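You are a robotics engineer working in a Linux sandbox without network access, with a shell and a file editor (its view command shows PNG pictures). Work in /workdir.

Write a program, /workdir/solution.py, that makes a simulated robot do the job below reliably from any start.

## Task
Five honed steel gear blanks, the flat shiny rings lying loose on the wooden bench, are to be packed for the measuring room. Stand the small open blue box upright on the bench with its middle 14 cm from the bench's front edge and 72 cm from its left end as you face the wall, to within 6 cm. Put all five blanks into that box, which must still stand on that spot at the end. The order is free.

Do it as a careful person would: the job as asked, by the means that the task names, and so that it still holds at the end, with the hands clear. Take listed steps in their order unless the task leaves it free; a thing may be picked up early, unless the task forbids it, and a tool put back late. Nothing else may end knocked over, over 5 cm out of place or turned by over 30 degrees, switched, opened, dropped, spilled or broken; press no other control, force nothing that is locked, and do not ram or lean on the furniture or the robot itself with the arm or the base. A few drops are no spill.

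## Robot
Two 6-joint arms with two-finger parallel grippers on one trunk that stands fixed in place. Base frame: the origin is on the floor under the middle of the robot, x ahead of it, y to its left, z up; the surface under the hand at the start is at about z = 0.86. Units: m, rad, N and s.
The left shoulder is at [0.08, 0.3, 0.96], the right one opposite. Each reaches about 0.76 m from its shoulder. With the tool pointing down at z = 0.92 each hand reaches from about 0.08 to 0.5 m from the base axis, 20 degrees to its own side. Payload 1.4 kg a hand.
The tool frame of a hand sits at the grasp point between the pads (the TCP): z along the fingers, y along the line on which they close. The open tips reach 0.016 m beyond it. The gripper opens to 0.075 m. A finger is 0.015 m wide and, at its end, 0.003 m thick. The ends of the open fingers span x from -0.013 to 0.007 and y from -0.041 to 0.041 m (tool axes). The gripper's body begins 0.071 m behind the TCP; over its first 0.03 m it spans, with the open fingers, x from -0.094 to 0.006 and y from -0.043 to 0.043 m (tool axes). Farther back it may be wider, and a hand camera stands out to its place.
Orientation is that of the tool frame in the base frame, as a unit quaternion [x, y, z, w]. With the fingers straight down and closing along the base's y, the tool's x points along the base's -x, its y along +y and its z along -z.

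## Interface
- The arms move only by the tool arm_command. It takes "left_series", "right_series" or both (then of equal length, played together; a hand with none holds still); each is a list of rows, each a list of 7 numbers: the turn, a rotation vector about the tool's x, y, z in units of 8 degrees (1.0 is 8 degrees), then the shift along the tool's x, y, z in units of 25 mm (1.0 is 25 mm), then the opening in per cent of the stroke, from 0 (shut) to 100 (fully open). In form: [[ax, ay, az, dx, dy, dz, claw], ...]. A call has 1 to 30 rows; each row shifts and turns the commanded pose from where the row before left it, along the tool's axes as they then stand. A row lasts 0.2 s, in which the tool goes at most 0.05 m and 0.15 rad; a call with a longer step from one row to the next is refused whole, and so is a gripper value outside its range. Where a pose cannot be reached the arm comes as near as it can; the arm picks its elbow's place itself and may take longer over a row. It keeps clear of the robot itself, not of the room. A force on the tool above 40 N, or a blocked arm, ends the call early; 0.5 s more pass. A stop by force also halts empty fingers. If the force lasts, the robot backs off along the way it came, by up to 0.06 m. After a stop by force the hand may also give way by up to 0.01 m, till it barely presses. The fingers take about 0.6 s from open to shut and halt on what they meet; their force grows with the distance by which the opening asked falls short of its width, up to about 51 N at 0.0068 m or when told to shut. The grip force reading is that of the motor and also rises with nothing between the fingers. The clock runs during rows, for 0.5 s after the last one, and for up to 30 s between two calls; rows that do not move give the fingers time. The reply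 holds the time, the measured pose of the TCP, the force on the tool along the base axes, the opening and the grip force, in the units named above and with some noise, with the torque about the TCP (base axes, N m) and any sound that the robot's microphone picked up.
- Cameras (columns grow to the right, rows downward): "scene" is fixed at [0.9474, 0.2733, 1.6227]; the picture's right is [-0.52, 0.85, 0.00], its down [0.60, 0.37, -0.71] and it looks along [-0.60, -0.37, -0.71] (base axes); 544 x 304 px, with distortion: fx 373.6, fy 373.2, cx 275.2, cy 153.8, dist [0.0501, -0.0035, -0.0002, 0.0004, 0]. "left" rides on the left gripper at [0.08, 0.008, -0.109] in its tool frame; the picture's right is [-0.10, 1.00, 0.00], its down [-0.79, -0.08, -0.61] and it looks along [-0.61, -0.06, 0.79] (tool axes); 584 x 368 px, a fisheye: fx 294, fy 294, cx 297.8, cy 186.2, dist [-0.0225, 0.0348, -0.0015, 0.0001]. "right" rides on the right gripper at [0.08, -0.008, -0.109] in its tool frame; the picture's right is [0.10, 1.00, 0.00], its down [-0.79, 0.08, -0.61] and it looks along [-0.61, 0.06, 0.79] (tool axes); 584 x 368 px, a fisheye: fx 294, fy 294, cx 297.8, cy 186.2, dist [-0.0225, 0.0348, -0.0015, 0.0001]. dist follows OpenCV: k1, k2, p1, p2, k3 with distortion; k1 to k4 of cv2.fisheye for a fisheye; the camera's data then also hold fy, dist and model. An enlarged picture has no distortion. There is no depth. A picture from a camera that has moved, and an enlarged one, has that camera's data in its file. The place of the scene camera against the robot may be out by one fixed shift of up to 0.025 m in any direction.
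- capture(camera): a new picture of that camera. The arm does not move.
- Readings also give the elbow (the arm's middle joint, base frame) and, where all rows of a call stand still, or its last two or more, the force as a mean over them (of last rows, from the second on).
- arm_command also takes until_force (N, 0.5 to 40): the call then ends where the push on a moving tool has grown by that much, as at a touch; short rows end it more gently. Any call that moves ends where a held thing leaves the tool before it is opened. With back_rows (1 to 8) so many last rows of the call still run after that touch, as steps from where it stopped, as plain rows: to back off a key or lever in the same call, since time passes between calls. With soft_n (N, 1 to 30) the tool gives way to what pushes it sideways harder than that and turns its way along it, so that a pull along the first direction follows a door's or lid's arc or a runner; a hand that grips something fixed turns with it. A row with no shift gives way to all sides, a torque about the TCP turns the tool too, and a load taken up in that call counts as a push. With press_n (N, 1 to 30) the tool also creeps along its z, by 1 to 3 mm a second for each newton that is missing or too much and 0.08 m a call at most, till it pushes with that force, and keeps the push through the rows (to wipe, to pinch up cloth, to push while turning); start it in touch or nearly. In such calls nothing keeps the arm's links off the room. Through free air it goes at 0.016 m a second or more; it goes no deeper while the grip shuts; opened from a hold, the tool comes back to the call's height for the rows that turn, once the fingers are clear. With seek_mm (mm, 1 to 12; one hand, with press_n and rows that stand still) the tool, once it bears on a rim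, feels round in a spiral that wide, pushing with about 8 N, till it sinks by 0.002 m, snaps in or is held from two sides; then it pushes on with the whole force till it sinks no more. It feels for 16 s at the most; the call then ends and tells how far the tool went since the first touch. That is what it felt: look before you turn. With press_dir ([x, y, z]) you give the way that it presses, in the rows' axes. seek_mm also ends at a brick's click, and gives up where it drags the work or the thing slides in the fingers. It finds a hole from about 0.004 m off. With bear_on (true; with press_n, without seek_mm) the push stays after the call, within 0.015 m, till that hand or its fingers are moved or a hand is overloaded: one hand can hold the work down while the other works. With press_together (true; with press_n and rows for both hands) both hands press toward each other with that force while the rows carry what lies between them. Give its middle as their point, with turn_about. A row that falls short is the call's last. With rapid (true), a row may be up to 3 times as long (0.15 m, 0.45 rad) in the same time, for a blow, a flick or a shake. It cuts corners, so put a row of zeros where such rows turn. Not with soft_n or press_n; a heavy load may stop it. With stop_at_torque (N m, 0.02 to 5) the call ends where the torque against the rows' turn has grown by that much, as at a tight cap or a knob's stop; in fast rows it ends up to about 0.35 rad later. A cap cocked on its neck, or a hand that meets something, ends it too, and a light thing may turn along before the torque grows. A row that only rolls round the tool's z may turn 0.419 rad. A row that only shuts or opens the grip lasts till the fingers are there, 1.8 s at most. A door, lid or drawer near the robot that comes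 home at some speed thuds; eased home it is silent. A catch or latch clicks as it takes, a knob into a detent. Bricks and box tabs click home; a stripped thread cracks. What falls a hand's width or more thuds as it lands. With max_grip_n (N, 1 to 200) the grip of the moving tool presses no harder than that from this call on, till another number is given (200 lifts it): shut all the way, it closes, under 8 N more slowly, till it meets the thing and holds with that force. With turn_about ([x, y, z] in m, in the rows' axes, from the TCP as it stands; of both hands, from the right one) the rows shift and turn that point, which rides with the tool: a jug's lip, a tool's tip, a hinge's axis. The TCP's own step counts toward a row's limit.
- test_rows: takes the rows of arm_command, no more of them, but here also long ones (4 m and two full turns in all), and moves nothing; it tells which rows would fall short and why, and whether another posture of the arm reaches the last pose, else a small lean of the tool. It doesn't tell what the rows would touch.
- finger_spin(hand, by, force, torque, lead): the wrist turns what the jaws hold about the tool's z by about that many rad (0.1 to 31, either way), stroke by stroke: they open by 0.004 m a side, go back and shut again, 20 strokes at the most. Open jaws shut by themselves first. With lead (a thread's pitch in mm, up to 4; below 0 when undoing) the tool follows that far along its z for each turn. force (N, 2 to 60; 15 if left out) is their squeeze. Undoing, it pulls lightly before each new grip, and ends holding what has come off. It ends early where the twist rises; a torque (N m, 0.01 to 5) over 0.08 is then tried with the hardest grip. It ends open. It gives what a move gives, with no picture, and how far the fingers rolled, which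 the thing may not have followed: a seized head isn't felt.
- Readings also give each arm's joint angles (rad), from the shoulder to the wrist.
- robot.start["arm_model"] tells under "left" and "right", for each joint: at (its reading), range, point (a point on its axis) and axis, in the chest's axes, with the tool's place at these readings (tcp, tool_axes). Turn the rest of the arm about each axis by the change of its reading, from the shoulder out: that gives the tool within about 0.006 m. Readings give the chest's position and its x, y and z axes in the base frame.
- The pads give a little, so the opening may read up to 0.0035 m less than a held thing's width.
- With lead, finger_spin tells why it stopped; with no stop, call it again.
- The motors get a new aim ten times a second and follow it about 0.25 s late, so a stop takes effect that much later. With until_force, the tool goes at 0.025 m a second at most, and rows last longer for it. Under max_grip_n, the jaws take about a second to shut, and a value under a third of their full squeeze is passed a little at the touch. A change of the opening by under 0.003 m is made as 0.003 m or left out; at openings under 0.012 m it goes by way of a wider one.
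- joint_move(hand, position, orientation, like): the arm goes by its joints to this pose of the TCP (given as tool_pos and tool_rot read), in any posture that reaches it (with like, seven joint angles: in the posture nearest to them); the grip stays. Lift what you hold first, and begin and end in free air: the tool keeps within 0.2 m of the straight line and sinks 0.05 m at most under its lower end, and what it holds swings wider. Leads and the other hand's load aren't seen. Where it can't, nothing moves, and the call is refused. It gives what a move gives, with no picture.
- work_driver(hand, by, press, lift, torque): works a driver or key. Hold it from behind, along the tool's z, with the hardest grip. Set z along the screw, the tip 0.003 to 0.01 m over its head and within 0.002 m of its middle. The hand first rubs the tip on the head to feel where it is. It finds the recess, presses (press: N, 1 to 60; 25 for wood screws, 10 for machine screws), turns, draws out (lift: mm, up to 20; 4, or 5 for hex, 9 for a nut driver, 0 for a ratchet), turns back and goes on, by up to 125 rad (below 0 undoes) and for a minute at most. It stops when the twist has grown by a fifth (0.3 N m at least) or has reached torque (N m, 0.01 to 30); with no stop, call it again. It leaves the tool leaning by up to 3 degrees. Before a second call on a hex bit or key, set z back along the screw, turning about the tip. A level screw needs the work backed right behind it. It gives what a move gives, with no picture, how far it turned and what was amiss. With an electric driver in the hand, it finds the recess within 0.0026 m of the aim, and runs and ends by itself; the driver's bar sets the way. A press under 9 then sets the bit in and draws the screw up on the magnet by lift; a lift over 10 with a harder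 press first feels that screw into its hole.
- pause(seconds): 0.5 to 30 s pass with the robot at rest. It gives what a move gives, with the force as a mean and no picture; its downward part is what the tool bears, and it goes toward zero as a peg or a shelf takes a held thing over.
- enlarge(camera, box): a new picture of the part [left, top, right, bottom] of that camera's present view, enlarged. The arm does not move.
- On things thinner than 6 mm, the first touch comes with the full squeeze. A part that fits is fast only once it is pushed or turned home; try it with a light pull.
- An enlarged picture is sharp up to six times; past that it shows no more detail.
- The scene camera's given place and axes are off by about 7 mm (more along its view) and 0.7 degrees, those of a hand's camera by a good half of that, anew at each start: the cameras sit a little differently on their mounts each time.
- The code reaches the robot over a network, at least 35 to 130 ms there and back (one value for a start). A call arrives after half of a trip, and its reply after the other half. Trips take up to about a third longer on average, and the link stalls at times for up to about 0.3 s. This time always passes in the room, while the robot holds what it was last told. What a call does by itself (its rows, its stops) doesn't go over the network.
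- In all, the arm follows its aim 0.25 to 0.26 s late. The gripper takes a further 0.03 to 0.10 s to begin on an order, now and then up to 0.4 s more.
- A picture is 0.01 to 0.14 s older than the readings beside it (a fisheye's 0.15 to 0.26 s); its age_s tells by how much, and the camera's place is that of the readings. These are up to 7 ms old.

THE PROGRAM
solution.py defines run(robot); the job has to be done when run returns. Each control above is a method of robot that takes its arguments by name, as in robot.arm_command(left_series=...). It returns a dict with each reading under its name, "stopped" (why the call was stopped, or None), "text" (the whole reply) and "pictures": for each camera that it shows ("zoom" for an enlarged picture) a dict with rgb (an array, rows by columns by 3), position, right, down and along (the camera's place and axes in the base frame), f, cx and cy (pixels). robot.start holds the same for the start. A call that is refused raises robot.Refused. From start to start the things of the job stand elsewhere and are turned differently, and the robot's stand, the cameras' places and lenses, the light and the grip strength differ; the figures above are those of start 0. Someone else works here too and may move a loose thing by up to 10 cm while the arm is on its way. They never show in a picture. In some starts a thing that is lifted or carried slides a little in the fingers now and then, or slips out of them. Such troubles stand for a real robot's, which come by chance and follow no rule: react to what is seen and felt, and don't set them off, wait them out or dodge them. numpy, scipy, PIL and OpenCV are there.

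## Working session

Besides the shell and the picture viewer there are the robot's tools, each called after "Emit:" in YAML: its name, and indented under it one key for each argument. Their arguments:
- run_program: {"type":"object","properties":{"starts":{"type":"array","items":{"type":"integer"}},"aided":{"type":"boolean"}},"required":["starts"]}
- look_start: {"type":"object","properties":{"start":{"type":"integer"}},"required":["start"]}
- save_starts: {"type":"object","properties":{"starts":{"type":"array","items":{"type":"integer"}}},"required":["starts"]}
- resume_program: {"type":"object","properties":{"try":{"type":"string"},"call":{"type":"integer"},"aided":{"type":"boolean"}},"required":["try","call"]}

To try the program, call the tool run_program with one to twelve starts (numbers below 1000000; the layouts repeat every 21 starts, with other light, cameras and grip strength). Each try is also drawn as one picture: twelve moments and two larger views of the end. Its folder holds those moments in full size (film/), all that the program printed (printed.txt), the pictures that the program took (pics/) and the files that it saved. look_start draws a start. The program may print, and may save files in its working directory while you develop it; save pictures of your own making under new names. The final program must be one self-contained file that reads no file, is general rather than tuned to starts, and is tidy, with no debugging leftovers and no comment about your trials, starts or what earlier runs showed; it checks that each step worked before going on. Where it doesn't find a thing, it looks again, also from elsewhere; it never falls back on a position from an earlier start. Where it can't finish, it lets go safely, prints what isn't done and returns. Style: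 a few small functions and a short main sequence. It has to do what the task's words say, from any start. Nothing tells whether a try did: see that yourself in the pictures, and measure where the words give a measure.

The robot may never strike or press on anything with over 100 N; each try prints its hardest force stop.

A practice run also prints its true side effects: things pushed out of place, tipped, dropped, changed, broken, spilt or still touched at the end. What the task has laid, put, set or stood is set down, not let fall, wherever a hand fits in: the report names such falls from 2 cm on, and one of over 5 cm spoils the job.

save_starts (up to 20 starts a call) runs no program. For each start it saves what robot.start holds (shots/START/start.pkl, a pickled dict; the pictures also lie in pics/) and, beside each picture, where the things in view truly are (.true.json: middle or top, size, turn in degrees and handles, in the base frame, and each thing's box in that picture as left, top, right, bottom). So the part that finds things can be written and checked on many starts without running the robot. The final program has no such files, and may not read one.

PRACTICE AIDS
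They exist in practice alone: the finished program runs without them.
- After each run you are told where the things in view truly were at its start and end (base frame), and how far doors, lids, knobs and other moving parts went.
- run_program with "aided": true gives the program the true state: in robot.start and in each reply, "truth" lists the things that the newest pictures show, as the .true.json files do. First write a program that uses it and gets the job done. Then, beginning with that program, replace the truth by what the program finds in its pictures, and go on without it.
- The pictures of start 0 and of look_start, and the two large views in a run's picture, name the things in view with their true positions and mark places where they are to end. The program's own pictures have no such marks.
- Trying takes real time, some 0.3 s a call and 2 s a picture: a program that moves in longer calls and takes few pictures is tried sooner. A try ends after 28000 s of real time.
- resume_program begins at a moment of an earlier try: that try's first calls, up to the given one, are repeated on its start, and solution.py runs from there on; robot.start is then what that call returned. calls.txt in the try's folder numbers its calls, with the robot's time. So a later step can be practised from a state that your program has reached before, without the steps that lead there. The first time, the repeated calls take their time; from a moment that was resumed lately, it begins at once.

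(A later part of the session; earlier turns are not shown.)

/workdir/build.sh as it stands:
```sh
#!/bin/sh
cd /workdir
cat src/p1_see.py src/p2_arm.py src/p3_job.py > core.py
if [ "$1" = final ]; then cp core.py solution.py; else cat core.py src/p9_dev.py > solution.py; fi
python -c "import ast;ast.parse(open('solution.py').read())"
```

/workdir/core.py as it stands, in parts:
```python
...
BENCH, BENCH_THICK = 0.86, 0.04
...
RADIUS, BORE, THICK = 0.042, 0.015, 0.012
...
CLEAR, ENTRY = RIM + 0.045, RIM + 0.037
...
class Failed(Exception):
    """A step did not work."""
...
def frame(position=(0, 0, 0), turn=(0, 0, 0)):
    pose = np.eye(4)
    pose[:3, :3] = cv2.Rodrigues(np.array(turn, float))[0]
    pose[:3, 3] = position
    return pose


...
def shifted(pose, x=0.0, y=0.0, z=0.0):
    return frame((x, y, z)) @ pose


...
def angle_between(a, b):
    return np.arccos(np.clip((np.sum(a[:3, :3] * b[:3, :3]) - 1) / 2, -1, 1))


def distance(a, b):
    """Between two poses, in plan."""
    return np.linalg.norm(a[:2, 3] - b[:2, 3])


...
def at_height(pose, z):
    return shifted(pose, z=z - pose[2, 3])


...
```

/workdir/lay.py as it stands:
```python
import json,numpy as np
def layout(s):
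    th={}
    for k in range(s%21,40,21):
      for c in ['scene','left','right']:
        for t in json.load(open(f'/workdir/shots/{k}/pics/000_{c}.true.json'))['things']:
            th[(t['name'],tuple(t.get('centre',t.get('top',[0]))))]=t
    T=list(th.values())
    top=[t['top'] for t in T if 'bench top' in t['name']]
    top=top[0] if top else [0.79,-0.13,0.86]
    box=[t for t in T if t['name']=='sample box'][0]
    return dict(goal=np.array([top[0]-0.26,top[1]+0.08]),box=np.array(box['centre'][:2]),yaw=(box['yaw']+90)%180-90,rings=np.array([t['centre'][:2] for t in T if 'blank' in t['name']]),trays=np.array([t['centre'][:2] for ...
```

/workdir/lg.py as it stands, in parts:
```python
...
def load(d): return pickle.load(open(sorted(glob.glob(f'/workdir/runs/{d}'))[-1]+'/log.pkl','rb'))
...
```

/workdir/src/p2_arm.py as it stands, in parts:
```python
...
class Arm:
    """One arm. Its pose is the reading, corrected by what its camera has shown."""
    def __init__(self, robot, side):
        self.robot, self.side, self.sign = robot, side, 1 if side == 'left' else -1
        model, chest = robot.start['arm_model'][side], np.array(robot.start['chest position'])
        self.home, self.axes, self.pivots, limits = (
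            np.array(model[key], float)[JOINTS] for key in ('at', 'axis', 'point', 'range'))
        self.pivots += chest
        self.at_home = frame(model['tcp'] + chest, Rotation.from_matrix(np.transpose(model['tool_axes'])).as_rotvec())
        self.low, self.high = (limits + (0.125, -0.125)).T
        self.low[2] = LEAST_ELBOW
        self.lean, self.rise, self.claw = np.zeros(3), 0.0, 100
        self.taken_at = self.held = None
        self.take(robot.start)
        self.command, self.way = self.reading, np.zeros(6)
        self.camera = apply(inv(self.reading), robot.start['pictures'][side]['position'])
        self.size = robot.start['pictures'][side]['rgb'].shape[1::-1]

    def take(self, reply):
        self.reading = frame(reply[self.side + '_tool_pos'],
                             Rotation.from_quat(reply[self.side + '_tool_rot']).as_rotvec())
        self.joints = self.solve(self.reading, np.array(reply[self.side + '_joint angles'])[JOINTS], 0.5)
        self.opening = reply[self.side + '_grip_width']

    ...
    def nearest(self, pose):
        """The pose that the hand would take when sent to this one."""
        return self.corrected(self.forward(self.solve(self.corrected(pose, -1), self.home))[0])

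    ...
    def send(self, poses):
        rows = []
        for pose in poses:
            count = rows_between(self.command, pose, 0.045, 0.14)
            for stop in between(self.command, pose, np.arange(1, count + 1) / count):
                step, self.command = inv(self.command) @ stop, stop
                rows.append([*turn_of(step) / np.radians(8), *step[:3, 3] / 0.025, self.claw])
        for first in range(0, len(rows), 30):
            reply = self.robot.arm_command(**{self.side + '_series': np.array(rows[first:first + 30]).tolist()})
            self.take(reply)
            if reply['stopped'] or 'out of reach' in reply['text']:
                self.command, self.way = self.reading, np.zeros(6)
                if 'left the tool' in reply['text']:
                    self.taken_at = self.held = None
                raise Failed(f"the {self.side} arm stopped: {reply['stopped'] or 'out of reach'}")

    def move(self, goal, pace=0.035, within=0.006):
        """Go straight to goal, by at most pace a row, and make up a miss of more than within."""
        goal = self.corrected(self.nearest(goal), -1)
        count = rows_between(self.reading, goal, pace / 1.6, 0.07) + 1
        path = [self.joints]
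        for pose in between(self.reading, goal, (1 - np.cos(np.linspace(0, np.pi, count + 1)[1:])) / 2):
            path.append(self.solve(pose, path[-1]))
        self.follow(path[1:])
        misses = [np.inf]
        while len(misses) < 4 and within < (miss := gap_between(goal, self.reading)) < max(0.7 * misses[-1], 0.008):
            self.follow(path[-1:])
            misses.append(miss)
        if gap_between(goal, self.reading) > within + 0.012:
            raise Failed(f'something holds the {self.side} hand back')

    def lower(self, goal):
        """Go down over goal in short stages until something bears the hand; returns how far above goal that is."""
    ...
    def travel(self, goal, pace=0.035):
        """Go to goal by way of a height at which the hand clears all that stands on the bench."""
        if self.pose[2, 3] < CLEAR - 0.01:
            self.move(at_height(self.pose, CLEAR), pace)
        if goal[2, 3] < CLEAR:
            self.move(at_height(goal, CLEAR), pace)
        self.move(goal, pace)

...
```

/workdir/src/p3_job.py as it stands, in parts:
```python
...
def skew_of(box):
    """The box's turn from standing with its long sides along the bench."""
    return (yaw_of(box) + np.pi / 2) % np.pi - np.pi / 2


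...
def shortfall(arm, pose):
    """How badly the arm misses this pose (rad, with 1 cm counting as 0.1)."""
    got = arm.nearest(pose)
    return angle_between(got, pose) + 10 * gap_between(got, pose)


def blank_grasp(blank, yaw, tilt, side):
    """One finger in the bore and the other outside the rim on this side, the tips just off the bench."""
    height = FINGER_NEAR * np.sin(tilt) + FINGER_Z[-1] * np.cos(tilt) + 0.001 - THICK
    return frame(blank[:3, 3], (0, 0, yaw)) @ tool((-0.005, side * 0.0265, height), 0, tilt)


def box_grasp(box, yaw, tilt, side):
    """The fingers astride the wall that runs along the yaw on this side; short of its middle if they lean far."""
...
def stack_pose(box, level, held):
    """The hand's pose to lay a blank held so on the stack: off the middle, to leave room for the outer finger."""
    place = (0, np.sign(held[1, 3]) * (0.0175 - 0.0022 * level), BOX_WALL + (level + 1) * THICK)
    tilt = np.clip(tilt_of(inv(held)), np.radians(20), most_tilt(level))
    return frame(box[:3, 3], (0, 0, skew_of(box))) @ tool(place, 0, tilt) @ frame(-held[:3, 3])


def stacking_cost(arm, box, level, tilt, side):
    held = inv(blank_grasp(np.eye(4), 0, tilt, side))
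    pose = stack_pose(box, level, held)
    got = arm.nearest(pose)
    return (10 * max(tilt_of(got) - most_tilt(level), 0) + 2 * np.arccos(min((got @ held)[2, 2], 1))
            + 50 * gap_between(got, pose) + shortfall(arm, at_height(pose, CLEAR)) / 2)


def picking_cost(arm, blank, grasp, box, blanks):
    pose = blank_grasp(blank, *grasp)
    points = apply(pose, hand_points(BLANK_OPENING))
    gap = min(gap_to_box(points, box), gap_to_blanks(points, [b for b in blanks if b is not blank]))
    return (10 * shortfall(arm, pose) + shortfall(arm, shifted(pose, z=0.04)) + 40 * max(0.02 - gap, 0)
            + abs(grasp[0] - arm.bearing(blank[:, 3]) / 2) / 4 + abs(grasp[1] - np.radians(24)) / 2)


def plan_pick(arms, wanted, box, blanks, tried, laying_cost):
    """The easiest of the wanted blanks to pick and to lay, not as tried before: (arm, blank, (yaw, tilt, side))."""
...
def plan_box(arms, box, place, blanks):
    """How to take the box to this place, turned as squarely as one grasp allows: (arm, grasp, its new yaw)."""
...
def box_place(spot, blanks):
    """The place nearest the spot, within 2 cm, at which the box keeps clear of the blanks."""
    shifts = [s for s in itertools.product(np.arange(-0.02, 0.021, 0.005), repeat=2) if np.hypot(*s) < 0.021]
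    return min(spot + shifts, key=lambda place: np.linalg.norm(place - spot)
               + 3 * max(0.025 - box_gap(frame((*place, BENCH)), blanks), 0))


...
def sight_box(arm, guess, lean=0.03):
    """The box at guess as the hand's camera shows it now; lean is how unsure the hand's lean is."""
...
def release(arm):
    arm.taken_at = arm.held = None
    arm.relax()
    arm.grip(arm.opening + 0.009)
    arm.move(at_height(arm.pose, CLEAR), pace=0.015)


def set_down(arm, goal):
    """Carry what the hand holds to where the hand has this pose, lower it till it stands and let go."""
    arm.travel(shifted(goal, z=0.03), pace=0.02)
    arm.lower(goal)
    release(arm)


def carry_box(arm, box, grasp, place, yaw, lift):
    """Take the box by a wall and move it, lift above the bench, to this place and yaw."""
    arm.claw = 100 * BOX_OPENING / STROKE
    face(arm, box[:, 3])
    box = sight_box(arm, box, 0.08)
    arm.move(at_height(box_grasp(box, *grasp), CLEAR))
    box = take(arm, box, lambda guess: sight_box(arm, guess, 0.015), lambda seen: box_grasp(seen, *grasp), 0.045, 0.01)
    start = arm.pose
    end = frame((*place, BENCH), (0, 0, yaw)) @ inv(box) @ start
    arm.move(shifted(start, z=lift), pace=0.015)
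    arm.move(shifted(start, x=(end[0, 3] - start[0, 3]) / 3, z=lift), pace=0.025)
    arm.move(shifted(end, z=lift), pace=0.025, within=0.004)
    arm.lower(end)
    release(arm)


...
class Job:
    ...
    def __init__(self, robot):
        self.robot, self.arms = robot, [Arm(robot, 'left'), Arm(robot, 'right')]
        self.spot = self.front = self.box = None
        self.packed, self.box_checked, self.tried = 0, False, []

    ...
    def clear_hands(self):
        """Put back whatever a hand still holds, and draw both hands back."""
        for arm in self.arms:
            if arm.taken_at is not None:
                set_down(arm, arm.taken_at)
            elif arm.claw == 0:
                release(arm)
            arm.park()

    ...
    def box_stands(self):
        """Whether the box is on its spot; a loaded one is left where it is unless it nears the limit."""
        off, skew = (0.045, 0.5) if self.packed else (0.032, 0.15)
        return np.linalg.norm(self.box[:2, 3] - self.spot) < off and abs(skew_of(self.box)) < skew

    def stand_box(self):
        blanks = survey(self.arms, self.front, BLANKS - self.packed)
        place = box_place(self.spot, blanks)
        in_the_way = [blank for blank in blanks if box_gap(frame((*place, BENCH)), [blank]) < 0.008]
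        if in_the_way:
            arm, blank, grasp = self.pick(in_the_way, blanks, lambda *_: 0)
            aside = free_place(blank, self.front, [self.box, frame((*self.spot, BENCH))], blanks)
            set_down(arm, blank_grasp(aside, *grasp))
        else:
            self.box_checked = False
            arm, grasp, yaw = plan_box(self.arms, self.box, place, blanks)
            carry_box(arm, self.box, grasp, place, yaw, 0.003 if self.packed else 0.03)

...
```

```bash
cd /workdir; python - <<'E'
p='src/p2_arm.py'; s=open(p).read()
s=s.replace("self.take(","self.read(").replace("def take(self, reply)","def read(self, reply)")
old=s[s.index("            if reply['stopped'] or 'out of reach'"):s.index("    def move(self")]
s=s.replace(old,'''            if reply['stopped'] or 'out of reach' in reply['text']:
                self.command, self.way = self.reading, np.zeros(6)
                break
        if 'left the tool' in reply['text']:
            self.taken_at = self.held = None
        if reply['stopped']:
            raise Failed(reply['stopped'])

''')
open(p,'w').write(s)
p='src/p3_job.py'; s=open(p).read()
s=s.replace('''    arm.travel(shifted(goal, z=0.03), pace=0.02)
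    arm.lower(goal)''','''    if distance(arm.pose, goal) > 0.017:
        arm.travel(shifted(goal, z=0.03), pace=0.02)
    arm.lower(goal)''')
s=s.replace('''def carry_box(arm, box, grasp, place, yaw, lift):
    """Take the box by a wall and move it, lift above the bench, to this place and yaw."""
''','''def carry_box(arm, box, grasp, place, yaw, loaded):
    """Take the box by a wall to this place and yaw. A loaded one is pinched above its load, and slid."""
    shallower, lift = (0.01, 0.003) if loaded else (0, 0.03)
''')
s=s.replace('''    box = take(arm, box, lambda guess: sight_box(arm, guess, 0.015), lambda seen: box_grasp(seen, *grasp), 0.045, 0.01)
''','''    box = take(arm, box, lambda guess: sight_box(arm, guess, 0.015),
               lambda seen: shifted(box_grasp(seen, *grasp), z=shallower), 0.045 - shallower, 0.01)
''')
s=s.replace('''    arm.lower(end)
    release(arm)
''','''    set_down(arm, end)
''')
s=s.replace("carry_box(arm, self.box, grasp, place, yaw, 0.003 if self.packed else 0.03)","carry_box(arm, self.box, grasp, place, yaw, self.packed > 0)\n            self.leeway = min(self.leeway + 0.008, 0.045)")
s=s.replace('''                set_down(arm, arm.taken_at)
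''','''                set_down(arm, at_height(arm.pose, arm.taken_at[2, 3]) if arm.held is None else arm.taken_at)
''')
s=s.replace('"""Put back whatever a hand still holds, and draw both hands back."""','"""Set a held box down where it is, put a held blank back, and draw both hands in."""')
s=s.replace("off, skew = (0.045, 0.5) if self.packed else (0.032, 0.15)","off, skew = (0.045, 0.5) if self.packed else (self.leeway, 0.15)")
s=s.replace("self.packed, self.box_checked, self.tried = 0, False, []","self.packed, self.box_checked, self.leeway, self.tried = 0, False, 0.025, []")
open(p,'w').write(s)
E
./build.sh; cat > t_plan.py <<'E'
from core import *
import pickle,time,sys
from lay import layout
class R: pass
for s in range(21):
    r=R();r.start=pickle.load(open(f'shots/{s}/start.pkl','rb'));l=layout(s)
    arms=[Arm(r,'left'),Arm(r,'right')]
    box=frame((*l['box'],BENCH),(0,0,np.radians(l['yaw'])));blanks=[frame((*p,BENCH+THICK)) for p in l['rings']]
    place=box_place(l['goal'],blanks);o="%d y%.0f d%s "%(s,l['yaw'],((place-l['goal'])*1000).round().astype(int).tolist())
    t=time.time()
    for k in range(3):
        a,g,yaw=plan_box(arms,box,place,blanks);P=box_grasp(box,*g);goal=frame((*place,BENCH),(0,0,yaw))
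        o+='[%s y%.0f t%.0f %.2f %.2f]'%(a.side[0],*np.degrees(g[:2]),shortfall(a,P),shortfall(a,goal@inv(box)@P));box=goal
        if abs(skew_of(box))<.15:break
    for level in range(5):
        a,b,g=plan_pick(arms,blanks,box,blanks,[],lambda arm,*g:stacking_cost(arm,box,level,*g))
        P=stack_pose(box,level,inv(blank_grasp(np.eye(4),0,*g[1:])))
        o+=' (%s%s t%.0f c%.1f/%.1f e%.0f)'%(a.side[0],'+' if g[2]>0 else '-',np.degrees(g[1]),picking_cost(a,b,g,box,blanks),stacking_cost(a,box,level,g[1],g[2]),np.degrees(angle_between(a.nearest(at_height(P,ENTRY)),P)));blanks=[x for x in blanks if x is not b]
    print(o,'%.0fs'%(time.time()-t),flush=True)
E
python t_plan.py
```

```text
0 y7 d[0, 0] [r y7 t40 0.00 0.00] (r+ t22 c0.0/0.0 e0) (r- t22 c0.0/0.0 e0) (r- t22 c0.0/0.0 e0) (r- t32 c0.1/0.0 e0) (l+ t45 c0.2/0.0 e2) 8s
1 y23 d[0, 0] [r y23 t52 0.00 0.00] (r- t27 c0.0/0.0 e1) (r- t27 c0.0/0.0 e1) (r+ t38 c0.1/0.0 e0) (l+ t38 c0.1/0.0 e3) (l+ t38 c0.1/0.0 e3) 10s
2 y-90 d[0, -5] [r y0 t46 0.00 0.00] (r- t27 c0.0/0.0 e0) (l+ t27 c0.0/0.0 e0) (l+ t27 c0.0/0.0 e0) (l+ t27 c0.0/0.0 e0) (r- t27 c0.0/0.0 e0) 10s
3 y-36 d[0, 0] [r y-36 t58 0.00 0.00] (r- t22 c0.0/0.0 e0) (r+ t22 c0.0/0.0 e0) (l+ t27 c0.0/0.1 e5) (r- t32 c0.1/0.0 e0) (l+ t27 c0.0/0.0 e4) 10s
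4 y-90 d[0, -15] [r y0 t52 0.00 0.00] (r+ t27 c0.0/0.0 e0) (r- t27 c0.0/0.0 e0) (l+ t27 c0.0/0.0 e0) (l+ t27 c0.0/0.0 e0) (l+ t27 c0.0/0.0 e0) 8s
5 y11 d[0, 0] [r y11 t46 0.00 0.00] (r- t27 c0.0/0.0 e0) (l+ t27 c0.0/0.0 e0) (l+ t27 c0.0/0.0 e0) (r- t27 c0.0/0.0 e0) (l+ t27 c0.0/0.0 e0) 9s
6 y37 d[0, 0] [r y37 t46 0.00 0.00] (r- t22 c0.0/0.0 e0) (r- t22 c0.0/0.0 e0) (l+ t27 c0.0/0.0 e0) (l+ t27 c0.0/0.0 e0) (l+ t27 c0.0/0.0 e0) 10s
7 y88 d[0, -10] [r y-2 t64 0.00 0.00] (r- t27 c0.0/0.1 e5) (r- t27 c0.0/0.1 e5) (l+ t32 c0.1/0.0 e3) (l+ t32 c0.1/0.0 e3) (l+ t32 c0.1/0.0 e2) 10s
8 y-42 d[0, 0] [r y-42 t58 0.00 0.00] (r- t22 c0.0/0.0 e0) (r- t22 c0.0/0.0 e0) (r- t22 c0.0/0.0 e0) (r- t32 c0.1/0.0 e0) (l+ t38 c0.1/0.0 e3) 11s
9 y-29 d[0, 0] [r y61 t58 0.00 0.00] (l+ t27 c0.0/0.0 e0) (l+ t27 c0.0/0.0 e0) (r- t27 c0.0/0.0 e0) (r- t27 c0.0/0.0 e0) (l+ t27 c0.0/0.0 e0) 10s
10 y-76 d[0, 0] [l y-76 t58 0.00 0.00] (r+ t22 c0.0/0.0 e0) (r- t27 c0.0/0.0 e0) (r+ t32 c0.1/0.0 e0) (l+ t27 c0.0/0.0 e5) (l+ t27 c0.0/0.0 e4) 13s
11 y-89 d[0, -10] [r y1 t64 0.00 0.00] (l+ t22 c0.0/0.0 e0) (l+ t22 c0.0/0.0 e0) (l- t22 c0.0/0.0 e0) (l+ t32 c0.1/0.0 e0) (r- t38 c0.1/0.0 e2) 12s
12 y1 d[0, -10] [r y1 t52 0.00 0.00] (r+ t22 c0.0/0.0 e0) (r- t22 c0.0/0.0 e0) (l+ t27 c0.0/0.1 e6) (r+ t32 c0.1/0.0 e0) (l+ t32 c0.1/0.0 e2) 7s
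13 y68 d[0, 0] [r y68 t46 0.00 0.00] (r- t27 c0.0/0.0 e1) (r- t27 c0.0/0.0 e1) (l+ t38 c0.1/0.1 e4) (l+ t38 c0.1/0.0 e3) (l+ t38 c0.1/0.0 e3) 8s
14 y61 d[0, 0] [r y61 t58 0.00 0.00] (l+ t27 c0.0/0.0 e1) (l+ t27 c0.0/0.0 e1) (l+ t27 c0.0/0.0 e0) (r- t38 c0.1/0.0 e3) (r- t38 c0.1/0.0 e3) 12s
15 y-7 d[0, 0] [l y-7 t58 0.00 0.00] (l+ t27 c0.0/0.0 e1) (l+ t27 c0.0/0.0 e1) (l+ t27 c0.0/0.0 e0) (r- t38 c0.1/0.0 e3) (r- t38 c0.1/0.0 e3) 13s
16 y26 d[0, 0] [r y26 t52 0.00 0.00] (r+ t22 c0.0/0.0 e0) (r- t27 c0.1/0.0 e0) (r- t32 c0.1/0.0 e0) (r- t38 c0.1/0.0 e0) (l+ t38 c0.1/0.0 e3) 10s
17 y18 d[0, 0] [r y18 t40 0.00 0.00] (l+ t27 c0.0/0.0 e1) (l+ t27 c0.0/0.0 e1) (l+ t27 c0.0/0.0 e0) (l+ t27 c0.0/0.0 e0) (r- t38 c0.1/0.0 e3) 15s
18 y62 d[0, 0] [r y62 t40 0.00 0.00] (l+ t27 c0.0/0.0 e0) (l+ t27 c0.0/0.0 e0) (r- t27 c0.0/0.0 e0) (l+ t27 c0.0/0.0 e0) (r- t27 c0.0/0.0 e0) 8s
19 y-85 d[0, 0] [r y5 t58 0.00 0.00] (r- t27 c0.0/0.0 e0) (r- t27 c0.0/0.0 e0) (l+ t27 c0.0/0.0 e0) (l+ t27 c0.0/0.0 e0) (l+ t27 c0.0/0.0 e0) 12s
20 y-90 d[0, -10] [r y0 t58 0.00 0.00] (r- t27 c0.0/0.0 e0) (r- t27 c0.0/0.0 e0) (l+ t27 c0.0/0.0 e0) (l+ t27 c0.0/0.0 e0) (l+ t27 c0.0/0.0 e0) 14s
```

```bash
cd /workdir && wc -l src/*.py && cat src/p1_see.py
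```

```text
  321 src/p1_see.py
  189 src/p2_arm.py
  419 src/p3_job.py
  135 src/p9_dev.py
 1064 total
"""Stand the blue box on its spot on the bench and stack the five gear blanks in it.

The arms' readings are a few degrees off, so every grasp and every set-down is aimed with the
hand's own camera: the outline of a blank or of the box gives its place relative to the fingers
and, since both stand level on the bench, also the hand's true lean and height.
"""
import itertools

import cv2
import numpy as np
from numpy.linalg import inv
from scipy import ndimage
from scipy.optimize import least_squares
from scipy.spatial.transform import Rotation

# The job (m).
BLANKS = 5
FROM_FRONT, FROM_LEFT, SPOT_TOLERANCE = 0.14, 0.72, 0.06
BENCH, BENCH_THICK = 0.86, 0.04

# The things (m). A blank's frame lies in its top face, the box's in its underside.
RADIUS, BORE, THICK = 0.042, 0.015, 0.012
BOX_HALF, BOX_HEIGHT, BOX_CORNER, BOX_WALL = np.array([0.05, 0.065]), 0.08, 0.01, 0.003
RIM = BENCH + BOX_HEIGHT

# The gripper (m, tool frame). A finger is a wedge: far edge x and thickness at each z.
STROKE, BLANK_OPENING, BOX_OPENING = 0.075, 0.046, 0.03
FINGER_NEAR = 0.006
FINGER_Z = np.array([-0.06, -0.05, -0.046, -0.033, -0.02, 0.0, 0.016])
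FINGER_FAR = np.array([-0.096, -0.096, -0.075, -0.052, -0.04, -0.021, -0.006])
FINGER_THICK = np.array([0.031, 0.028, 0.026, 0.02, 0.014, 0.007, 0.003])
CAMERA = np.array([0.087, 0.0, -0.118])

# The arm: its six joints among the readings, and how far friction lets each trail its aim (rad), which
# grows with the lever of the arm's weight (m). The elbow stays bent: near straight it is not to be steered.
JOINTS = [0, 1, 3, 4, 5, 6]
PLAY = np.array([0.0037, 0, 0, 0.005, 0.0045, 0.0045])
PLAY_PER_LEVER = np.array([0, 0.027, 0.017, 0, 0, 0])
LEAST_ELBOW = 0.65

# Heights of the hand (m): for travel, and to enter the box from. How many steps the job may take.
CLEAR, ENTRY = RIM + 0.045, RIM + 0.037
STEPS = 25

# Parts of a hand's picture that are enlarged, as fractions of its width and height.
TIPS, CLOSE, WIDE = (0.29, 0.19, 0.74, 0.62), (0.26, 0.0, 0.75, 0.62), (0.17, 0.0, 0.84, 0.8)


class Failed(Exception):
    """A step did not work."""


# ---------------------------------------------------------------- geometry

def frame(position=(0, 0, 0), turn=(0, 0, 0)):
    pose = np.eye(4)
    pose[:3, :3] = cv2.Rodrigues(np.array(turn, float))[0]
    pose[:3, 3] = position
    return pose


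def apply(pose, points):
    return np.asarray(points) @ pose[:3, :3].T + pose[:3, 3]


def shifted(pose, x=0.0, y=0.0, z=0.0):
    return frame((x, y, z)) @ pose


def changed(pose, shift, turn):
    """The pose shifted, and turned about its own origin."""
    return frame(pose[:3, 3] + shift, turn) @ frame(-pose[:3, 3]) @ pose


def turn_of(pose):
    return Rotation.from_matrix(pose[:3, :3]).as_rotvec()


def yaw_of(pose):
    return np.arctan2(-pose[0, 1], pose[1, 1])


def angle_between(a, b):
    return np.arccos(np.clip((np.sum(a[:3, :3] * b[:3, :3]) - 1) / 2, -1, 1))


def distance(a, b):
    """Between two poses, in plan."""
    return np.linalg.norm(a[:2, 3] - b[:2, 3])


def gap_between(a, b):
    return np.linalg.norm(a[:3, 3] - b[:3, 3])


def between(a, b, shares):
    return [changed(a, share * (b - a)[:3, 3], share * turn_of(b @ inv(a))) for share in shares]


def rows_between(a, b, shift, turn):
    return int(max(gap_between(a, b) / shift, angle_between(a, b) / turn)) + 1


def at_height(pose, z):
    return shifted(pose, z=z - pose[2, 3])


def tool(position, yaw, tilt):
    """Tool pose with the fingers leaning forward by tilt and closing level, across the yaw."""
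    return frame(position, (0, 0, yaw)) @ frame(turn=(0, np.pi - tilt, 0))


def finger_points(opening, side):
    """Points on the edges of one finger, in the tool frame."""
    z = np.linspace(FINGER_Z[0], FINGER_Z[-1], 20)
    edges = itertools.product((np.full(len(z), FINGER_NEAR), np.interp(z, FINGER_Z, FINGER_FAR)),
                              (0 * z, np.interp(z, FINGER_Z, FINGER_THICK)))
    return np.vstack([np.c_[x, side * (opening / 2 + y), z] for x, y in edges])


# ---------------------------------------------------------------- seeing

class View:
    """A picture and its camera; hidden marks the pixels that the hand covers."""

    def __init__(self, picture):
        axes = np.array([picture['right'], picture['down'], picture['along']]).T
        self.pose = frame(picture['position'], Rotation.from_matrix(axes).as_rotvec())
        self.focal = np.array([picture['f'], picture.get('fy', picture['f'])])
        self.centre = np.array([picture['cx'], picture['cy']])
        self.fisheye = picture.get('model') == 'fisheye'
        self.dist = np.array(picture.get('dist', (0, 0)))[:4 if self.fisheye else 2]
        self.logs = np.log(cv2.GaussianBlur(picture['rgb'].astype(np.float32), (0, 0), 0.7) + 8)
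        self.warmth = self.logs @ np.float32([1, -0.6, -0.4])
        self.blueness = self.logs @ np.float32([-0.5, -0.5, 1])
        self.hidden = np.zeros(self.warmth.shape, np.uint8)

    def pixels(self, points):
        local = (np.asarray(points) - self.pose[:3, 3]) @ self.pose[:3, :3]
        side, ahead = np.linalg.norm(local[..., :2], axis=-1, keepdims=True) + 1e-9, local[..., 2:]
        r = np.arctan2(side, ahead) if self.fisheye else np.minimum(side / np.maximum(ahead, 1e-6), 3)
        r = r * np.polyval(np.r_[self.dist[::-1], 1], r * r)
        return local[..., :2] / side * r * self.focal + self.centre

    def hide(self, points):
        hull = cv2.convexHull(self.pixels(points).astype(np.int32))
        cv2.fillConvexPoly(self.hidden, hull, 1)
        cv2.polylines(self.hidden, [hull], True, 1, 7)

    def sample(self, image, pixels):
        """The image at these pixels; NaN where hidden or outside."""
        pixels = pixels.astype(np.float32)
        return cv2.remap(np.where(self.hidden, np.float32('nan'), image), pixels[..., 0], pixels[..., 1],
                         cv2.INTER_LINEAR, borderValue=np.nan)

    def from_above(self, image, xs, ys, z):
        grid = np.stack(np.meshgrid(xs, ys, [z], indexing='ij'), -1)[:, :, 0]
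        return self.sample(image, self.pixels(grid))


def edge_targets(view, image, points, tangents, outward, span):
    """Across each outline point, the place where the image rises most steeply going outward."""
    here = view.pixels(points)
    normal = (view.pixels(points + 1e-4 * tangents) - here)[:, ::-1] * (1, -1)
    normal *= np.sign(np.sum((view.pixels(points + 1e-4 * outward) - here) * normal, 1))[:, None]
    normal /= np.linalg.norm(normal, axis=1, keepdims=True) + 1e-12
    steps = np.arange(-span - 3, span + 3.1, 0.5)
    profile = view.sample(image, here[:, None] + steps[:, None] * normal[:, None])
    slope = np.nan_to_num(5 * ndimage.gaussian_filter1d(profile, 2, order=1, truncate=3))
    slope *= np.maximum(1 - 0.4 * (steps / span) ** 2, 0) * (abs(steps) <= span)
    strength = slope.max(1)
    peak = np.maximum(slope - 0.7 * strength[:, None], 0) * (abs(steps - steps[slope.argmax(1), None]) < 2.1)
    offset = peak @ steps / (peak.sum(1) + 1e-9)
    return here + offset[:, None] * normal, normal, strength, np.isfinite(profile[:, len(steps) // 2])


def fit_outline(view, image, outline, pose, freedom, contrast, slack):
    """Shift and turn pose until its outline lies on the picture's edges.

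    Returns the pose and the share of the visible outline that the picture confirms."""
    def placed(change):
        return changed(pose, change[:3], change[3:])

    change, span = np.zeros(6), slack * view.focal[0] / gap_between(pose, view.pose)
    for span in np.maximum(span * 0.7 ** np.arange(9), 3):
        now = placed(change)
        points, tangents, outward = outline(apply(inv(now), view.pose[:3, 3]))
        target, normal, strength, visible = edge_targets(
            view, image, apply(now, points), tangents @ now[:3, :3].T, outward @ now[:3, :3].T, span)
        trust = np.clip(strength / contrast - 0.5, 0, 1)

        def miss(change):
            return np.sum((view.pixels(apply(placed(change), points)) - target) * normal, 1)

        for scale in (span / 2, span / 3, span / 4):
            error = miss(change)
            slopes = np.stack([(miss(change + d) - error) * 1e3 for d in np.diag(freedom) * 1e-3], 1)
            weight = trust / (1 + (error / scale) ** 2) ** 2 / 4
            change = change - freedom * np.linalg.solve(
                slopes.T @ (slopes * weight[:, None]) + np.eye(6), slopes.T @ (weight * error) + change / freedom)
    return placed(change), np.sum(trust * (abs(miss(change)) < 1.5)) / max(visible.sum(), 0.45 * len(points))


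def blank_outline(camera):
    angle = np.linspace(0, 2 * np.pi, 72, endpoint=False)
    out = np.c_[np.cos(angle), np.sin(angle), 0 * angle]
    along = np.cross((0, 0, 1), out)
    return np.r_[out * RADIUS, out[::2] * BORE], np.r_[along, along[::2]], np.r_[out, -out[::2]]


def box_outline(camera):
    """The box's silhouette as seen from this camera position (in the box's frame)."""
    angle = np.linspace(0, 2 * np.pi, 64, endpoint=False) + np.pi / 64
    round_out = np.c_[np.cos(angle), np.sin(angle)]
    corners = np.sign(round_out) * (BOX_HALF - BOX_CORNER) + BOX_CORNER * round_out
    flat_out = np.repeat([[1, 0], [0, 1], [-1, 0], [0, -1]], 20, 0)
    along = np.tile(np.linspace(-1, 1, 20), 4)[:, None] * flat_out[:, ::-1] * (BOX_HALF - BOX_CORNER)
    plan, out = np.r_[flat_out * BOX_HALF + along, corners[::4]], np.r_[flat_out, round_out[::4]]
    out = np.c_[out, np.zeros(len(out))]
    far = np.sum((camera[:2] - plan) * out[:, :2], 1) < 0
    points, tangents = [np.c_[plan, np.where(far, BOX_HEIGHT, BOX_WALL)]], [np.cross((0, 0, 1), out)]
    outward = [np.c_[0.01 * out[:, :2], 2 * far - 1]]
    bearing = np.angle((corners - camera[:2]) @ (1, 1j) / (-camera[:2] @ (1, 1j)))
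    for i in (bearing.argmin(), bearing.argmax()):
        points.append(np.c_[np.tile(corners[i], (14, 1)), np.linspace(0.008, BOX_HEIGHT - 0.003, 14)])
        tangents.append(np.tile((0, 0, 1), (14, 1)))
        outward.append(np.tile((*round_out[i], 0), (14, 1)))
    return np.vstack(points), np.vstack(tangents), np.vstack(outward)


def fit_blank(view, guess):
    """The blank near guess, or None. Its face differs in tint from whatever lies around it."""
    face = view.sample(view.warmth, view.pixels(apply(guess, blank_outline(None)[0][None, :72] * 0.68)))
    if np.isfinite(face).sum() < 10:
        return None
    image = np.minimum(abs(view.warmth - np.nanmedian(face)), 0.3)
    pose, score = max((fit_outline(view, image, blank_outline, guess, np.array([0.02, 0.02, 0.015, 0.08, 0.08, 1e-4]),
                                   0.035, slack) for slack in (0.004, 0.012)), key=lambda fit: fit[1])
    view.score = score
    return pose if score > 0.55 else None


def fit_box(view, guess, slack=0.012, lean=0.08):
    return fit_outline(view, -np.minimum(view.blueness, 1.0), box_outline, guess,
                       np.array([0.03, 0.03, lean / 5, lean, lean, 0.4]), 0.1, slack)


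def find_blanks(view, front):
    """Rough places of the blanks on the bench: a cool annulus round a warm hole, on warm wood."""
    step = 0.003
    xs, ys = np.arange(front - 0.06, 0.86, step), np.arange(-0.72, 0.72, step)
    image = view.from_above(view.warmth, xs, ys, BENCH + THICK)
    seen = np.isfinite(image).astype(np.float32)
    offsets = np.add.outer(np.arange(-19, 20), 1j * np.arange(-19, 20)) * step

    def mean(inner, outer, sector=None):
        zone = (abs(offsets) >= inner) & (abs(offsets) < outer)
        if sector is not None:
            zone &= np.floor(np.angle(offsets) / (np.pi / 4)) % 8 == sector
        zone = np.float32(zone / zone.sum())
        cover = cv2.filter2D(seen, -1, zone)
        return np.where(cover > 0.5, cv2.filter2D(np.nan_to_num(image), -1, zone) / np.maximum(cover, 0.5), np.nan)

    face = np.array([mean(0.02, 0.037, s) for s in range(8)])
    around = np.array([mean(0.046, 0.055, s) for s in range(8)])
    hole = np.sort(np.nan_to_num(mean(0, 0.011) - face), 0)[2]
    edge = np.sort(np.nan_to_num(around - face), 0)[3]
    score = cv2.GaussianBlur(np.float32(np.minimum(hole, edge) + 0.3 * np.minimum(hole, 0.1)), (0, 0), 0.7)
    score[xs < front - 0.015] = 0
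    peaks = np.argwhere((score == ndimage.maximum_filter(score, 25)) & (score > 0.055))
    view.scores = sorted([score[i, j] for i, j in peaks], reverse=True)
    return [np.array([xs[i], ys[j]]) for i, j in sorted(peaks, key=lambda p: -score[tuple(p)])]


def find_box(view, lean, guess=None):
    """The upright box in this picture, or None: the deep blue patch whose outline fits."""
    xs, ys = np.arange(0.25, 0.95, 0.004), np.arange(-0.65, 0.65, 0.004)
    blue = np.nan_to_num(view.from_above(view.blueness, xs, ys, BENCH + BOX_HEIGHT / 2)) > 0.7
    labels, count = ndimage.label(ndimage.binary_opening(blue, iterations=6))
    fits = [] if guess is None else [fit_box(view, guess, slack, lean) for slack in (0.008, 0.02)]
    for label in np.argsort(-np.bincount(labels.ravel())[1:])[:2] + 1:
        cells = np.argwhere(labels == label)
        spots = np.c_[xs[cells[:, 0]], ys[cells[:, 1]], np.full(len(cells), BENCH + BOX_HEIGHT / 2)]
        x, y, _ = np.average(spots, 0, np.linalg.norm(spots - view.pose[:3, 3], axis=1) ** -3)
        fits += [fit_box(view, frame((x, y, BENCH), (0, 0, yaw)), 0.03, lean) for yaw in np.arange(6) * np.pi / 6]
    pose, score = max(fits, key=lambda fit: fit[1], default=(None, 0))
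    view.score = score
    return pose if score > 0.6 else None


def find_corner(view):
    """x of the bench's front edge and y of its left end, from a camera that is short of both;
    None for an end that the picture does not show."""
    x, y, _ = view.pose[:3, 3]
    xs, ys = np.arange(x + 0.01, x + 0.45, 0.002), np.arange(y - 0.2, y + 0.45, 0.002)
    top, underside = (view.from_above(view.warmth, xs, ys, z) for z in (BENCH, BENCH - BENCH_THICK))
    least = np.nanpercentile(top[:, ys < y], 75) - 0.17

    def wood(image):
        labels, _ = ndimage.label(ndimage.binary_opening(np.nan_to_num(image) > least, iterations=2))
        return labels == np.bincount(labels.ravel())[1:].argmax() + 1

    front = np.median(xs[wood(underside).argmax(0)][abs(ys - y) < 0.04])
    rows = np.flatnonzero((xs > front + 0.01) & (xs < front + 0.09))
    ends = len(ys) - 1 - wood(top)[rows, ::-1].argmax(1)
    shown = np.isfinite(top[rows, np.minimum(ends + 5, len(ys) - 1)]) & (ends < len(ys) - 5)
    return front, np.median(ys[ends[shown]]) if shown.sum() > 10 else None


def find_tips(views, hand):
    """Pixels of the two fingertips, which stay dark while the bench behind them changes."""
    light = np.max([view.logs.mean(2) for view in views], 0)
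    labels, _ = ndimage.label(ndimage.binary_opening(light < np.percentile(light, 70) - 0.6))
    tips = []
    for side in (1, -1):
        u, v = views[-1].pixels(apply(hand, (FINGER_NEAR, side * (STROKE / 2 + 0.005), -0.015))).astype(int)
        finger = np.bincount(labels[v - 25:v + 25, u - 25:u + 25].ravel(), minlength=2)[1:].argmax() + 1
        rows, columns = np.nonzero(labels == finger)
        end = rows < rows.min(initial=len(light)) + 6
        tips.append((columns[end].mean(), rows[end].mean() - 3.5) if end.any() else (0, 0))
    return np.array(tips)
```

```bash
cd /workdir && cat src/p2_arm.py
```

```text
# ---------------------------------------------------------------- an arm

class Arm:
    """One arm. Its pose is the reading, corrected by what its camera has shown."""

    def __init__(self, robot, side):
        self.robot, self.side, self.sign = robot, side, 1 if side == 'left' else -1
        model, chest = robot.start['arm_model'][side], np.array(robot.start['chest position'])
        self.home, self.axes, self.pivots, limits = (
            np.array(model[key], float)[JOINTS] for key in ('at', 'axis', 'point', 'range'))
        self.pivots += chest
        self.at_home = frame(model['tcp'] + chest, Rotation.from_matrix(np.transpose(model['tool_axes'])).as_rotvec())
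        self.low, self.high = (limits + (0.125, -0.125)).T
        self.low[2] = LEAST_ELBOW
        self.lean, self.rise, self.claw = np.zeros(3), 0.0, 100
        self.taken_at = self.held = None
        self.read(robot.start)
        self.command, self.way = self.reading, np.zeros(6)
        self.camera = apply(inv(self.reading), robot.start['pictures'][side]['position'])
        self.size = robot.start['pictures'][side]['rgb'].shape[1::-1]

    def read(self, reply):
        self.reading = frame(reply[self.side + '_tool_pos'],
                             Rotation.from_quat(reply[self.side + '_tool_rot']).as_rotvec())
        self.joints = self.solve(self.reading, np.array(reply[self.side + '_joint angles'])[JOINTS], 0.5)
        self.opening = reply[self.side + '_grip_width']

    @property
    def pose(self):
        return self.corrected(self.reading)

    def corrected(self, pose, sense=1):
        """The true pose for a read one (or, with sense -1, the reverse). The lean swings with the arm."""
        lean = apply(frame(turn=(0, 0, self.bearing(pose[:, 3]))), self.lean)
        return changed(pose, (0, 0, sense * self.rise), sense * lean)

    def level_by(self, thing, height):
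        """Correct the hand's lean and height by a thing that stands level at this height; returns its pose."""
        if abs(self.rise + height - thing[2, 3]) > 0.035:
            raise Failed('a thing is not resting on the bench')
        in_hand = inv(self.pose) @ thing
        self.lean += apply(frame(turn=(0, 0, -self.bearing(self.reading[:, 3]))), np.cross(thing[:3, 2], (0, 0, 1)))
        thing = self.pose @ in_hand
        self.rise += height - thing[2, 3]
        return frame((*thing[:2, 3], height), (0, 0, yaw_of(thing)))

    def bearing(self, place):
        return np.arctan2(place[1] - self.pivots[0, 1], place[0] - self.pivots[0, 0])

    def span(self, place):
        return np.linalg.norm(place[:2] - self.pivots[0, :2])

    def forward(self, joints):
        """The tool's pose at these joint angles, and its Jacobian."""
        pose, pivots, axes = np.eye(4), [], []
        for pivot, axis, angle in zip(self.pivots, self.axes, joints - self.home):
            pivots.append(apply(pose, pivot))
            axes.append(pose[:3, :3] @ axis)
            turn = frame(turn=axis * angle)
            turn[:3, 3] = pivot - turn[:3, :3] @ pivot
            pose = pose @ turn
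        pose = pose @ self.at_home
        return pose, np.c_[np.cross(axes, pose[:3, 3] - pivots), axes].T

    def solve(self, pose, joints, spare=0.0):
        """Joint angles for a read pose. Where it is out of reach, the hand leans rather than fall short."""
        low, high, weight = self.low - spare, self.high + spare, np.repeat((1, 0.03), 3)
        for _ in range(40):
            now, slopes = self.forward(joints)
            error = np.r_[pose[:3, 3] - now[:3, 3], cv2.Rodrigues(pose[:3, :3] @ now[:3, :3].T)[0][:, 0]] * weight
            slopes = slopes * weight[:, None]
            for _ in range(3):
                step = np.linalg.solve(slopes.T @ slopes + 1e-5 * np.eye(6), slopes.T @ error)
                slopes = slopes * np.where(step < 0, joints > low, joints < high)
            joints = np.clip(joints + step / max(1, abs(step).max() / 0.3), low, high)
            if abs(step).max() < 2e-4:
                break
        return joints

    def nearest(self, pose):
        """The pose that the hand would take when sent to this one."""
        return self.corrected(self.forward(self.solve(self.corrected(pose, -1), self.home))[0])

    def ahead_of(self, joints):
        """The pose to ask for, so that friction leaves the arm at these joint angles."""
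        play = (PLAY + PLAY_PER_LEVER * abs(self.forward(joints)[1][2])) * (1 if self.held is None else 1.25)
        return self.forward(joints + play * self.way)[0]

    def follow(self, path):
        """Pass through these joint angles, aiming ahead of each by the joints' play and the present sag."""
        sag, poses = inv(self.ahead_of(self.joints)) @ self.command, []
        for last, joints in zip([self.joints] + path, path + path[-1:]):
            self.way = np.clip(self.way + (joints - last) / 0.001, -1, 1)
            poses.append(self.ahead_of(joints) @ sag)
        self.send(poses)

    def send(self, poses):
        rows = []
        for pose in poses:
            count = rows_between(self.command, pose, 0.045, 0.14)
            for stop in between(self.command, pose, np.arange(1, count + 1) / count):
                step, self.command = inv(self.command) @ stop, stop
                rows.append([*turn_of(step) / np.radians(8), *step[:3, 3] / 0.025, self.claw])
        for first in range(0, len(rows), 30):
            reply = self.robot.arm_command(**{self.side + '_series': np.array(rows[first:first + 30]).tolist()})
            self.read(reply)
            if reply['stopped'] or 'out of reach' in reply['text']:
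                self.command, self.way = self.reading, np.zeros(6)
                break
        if 'left the tool' in reply['text']:
            self.taken_at = self.held = None
        if reply['stopped']:
            raise Failed(reply['stopped'])

    def move(self, goal, pace=0.035, within=0.006):
        """Go straight to goal, by at most pace a row, and make up a miss of more than within."""
        goal = self.corrected(self.nearest(goal), -1)
        count = rows_between(self.reading, goal, pace / 1.6, 0.07) + 1
        path = [self.joints]
        for pose in between(self.reading, goal, (1 - np.cos(np.linspace(0, np.pi, count + 1)[1:])) / 2):
            path.append(self.solve(pose, path[-1]))
        self.follow(path[1:])
        misses = [np.inf]
        while len(misses) < 4 and within < (miss := gap_between(goal, self.reading)) < max(0.7 * misses[-1], 0.008):
            self.follow(path[-1:])
            misses.append(miss)
        if gap_between(goal, self.reading) > within + 0.012:
            raise Failed(f'something holds the {self.side} hand back')

    def lower(self, goal):
        """Go down over goal in short stages until something bears the hand; returns how far above goal that is."""
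        while self.pose[2, 3] > goal[2, 3] - 0.03:
            height = self.pose[2, 3]
            self.move(at_height(goal, height - 0.014), pace=0.012, within=np.inf)
            if height - self.pose[2, 3] < 0.005:
                break
        return self.pose[2, 3] - goal[2, 3]

    def relax(self):
        """Stop pressing on whatever bears the hand."""
        self.way = np.zeros(6)
        self.send(between(self.command, self.reading, (0.5, 1)))

    def travel(self, goal, pace=0.035):
        """Go to goal by way of a height at which the hand clears all that stands on the bench."""
        if self.pose[2, 3] < CLEAR - 0.01:
            self.move(at_height(self.pose, CLEAR), pace)
        if goal[2, 3] < CLEAR:
            self.move(at_height(goal, CLEAR), pace)
        self.move(goal, pace)

    def park(self):
        rest = tool((0.3, 0.33 * self.sign, 1.08), -0.15 * self.sign, np.radians(34))
        if gap_between(self.pose, rest) > 0.02:
            self.travel(rest)

    def grip(self, opening):
        self.claw = 100 * min(opening / STROKE, 1)
        self.send([self.command] * 3)

    def look(self, part=None):
        """A view from the hand's camera, whole or of an enlarged part, once the hand has come to rest."""
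        self.read(self.robot.pause(seconds=0.5))
        if part:
            box = [int(share * size) for share, size in zip(part, 2 * self.size)]
            view = View(self.robot.enlarge(camera=self.side, box=box)['pictures']['zoom'])
        else:
            view = View(self.robot.capture(camera=self.side)['pictures'][self.side])
        view.pose = self.pose @ inv(self.reading) @ view.pose
        view.pose[:3, 3] = apply(self.pose, self.camera)
        for side in (1, -1):
            view.hide(apply(self.pose, finger_points(self.opening, side)))
        return view

    def calibrate(self):
        """Find the camera's true seat on the hand from where the open fingertips show."""
        self.claw, views = 100, []
        tips = np.array([(FINGER_NEAR, side * (STROKE / 2 + 0.0016), FINGER_Z[-1]) for side in (1, -1)])
        for x, y in ((0.42, 0.36), (0.42, 0.43), (0.45, 0.4), (0.45, 0.3)):
            self.travel(tool((x, y * self.sign, 1.0), 0, np.radians(10)))
            views.append(self.look(TIPS))
            seen = find_tips(views, self.pose)
            fit = least_squares(lambda shift: (views[-1].pixels(apply(self.pose, tips - shift)) - seen).ravel(), [0, 0, 0])
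            if len(views) > 1 and np.linalg.norm(fit.x) < 0.02 and abs(fit.fun).max() < 6:
                self.camera = self.camera + fit.x
                return
        raise Failed(f'the {self.side} fingertips do not show clearly')
```

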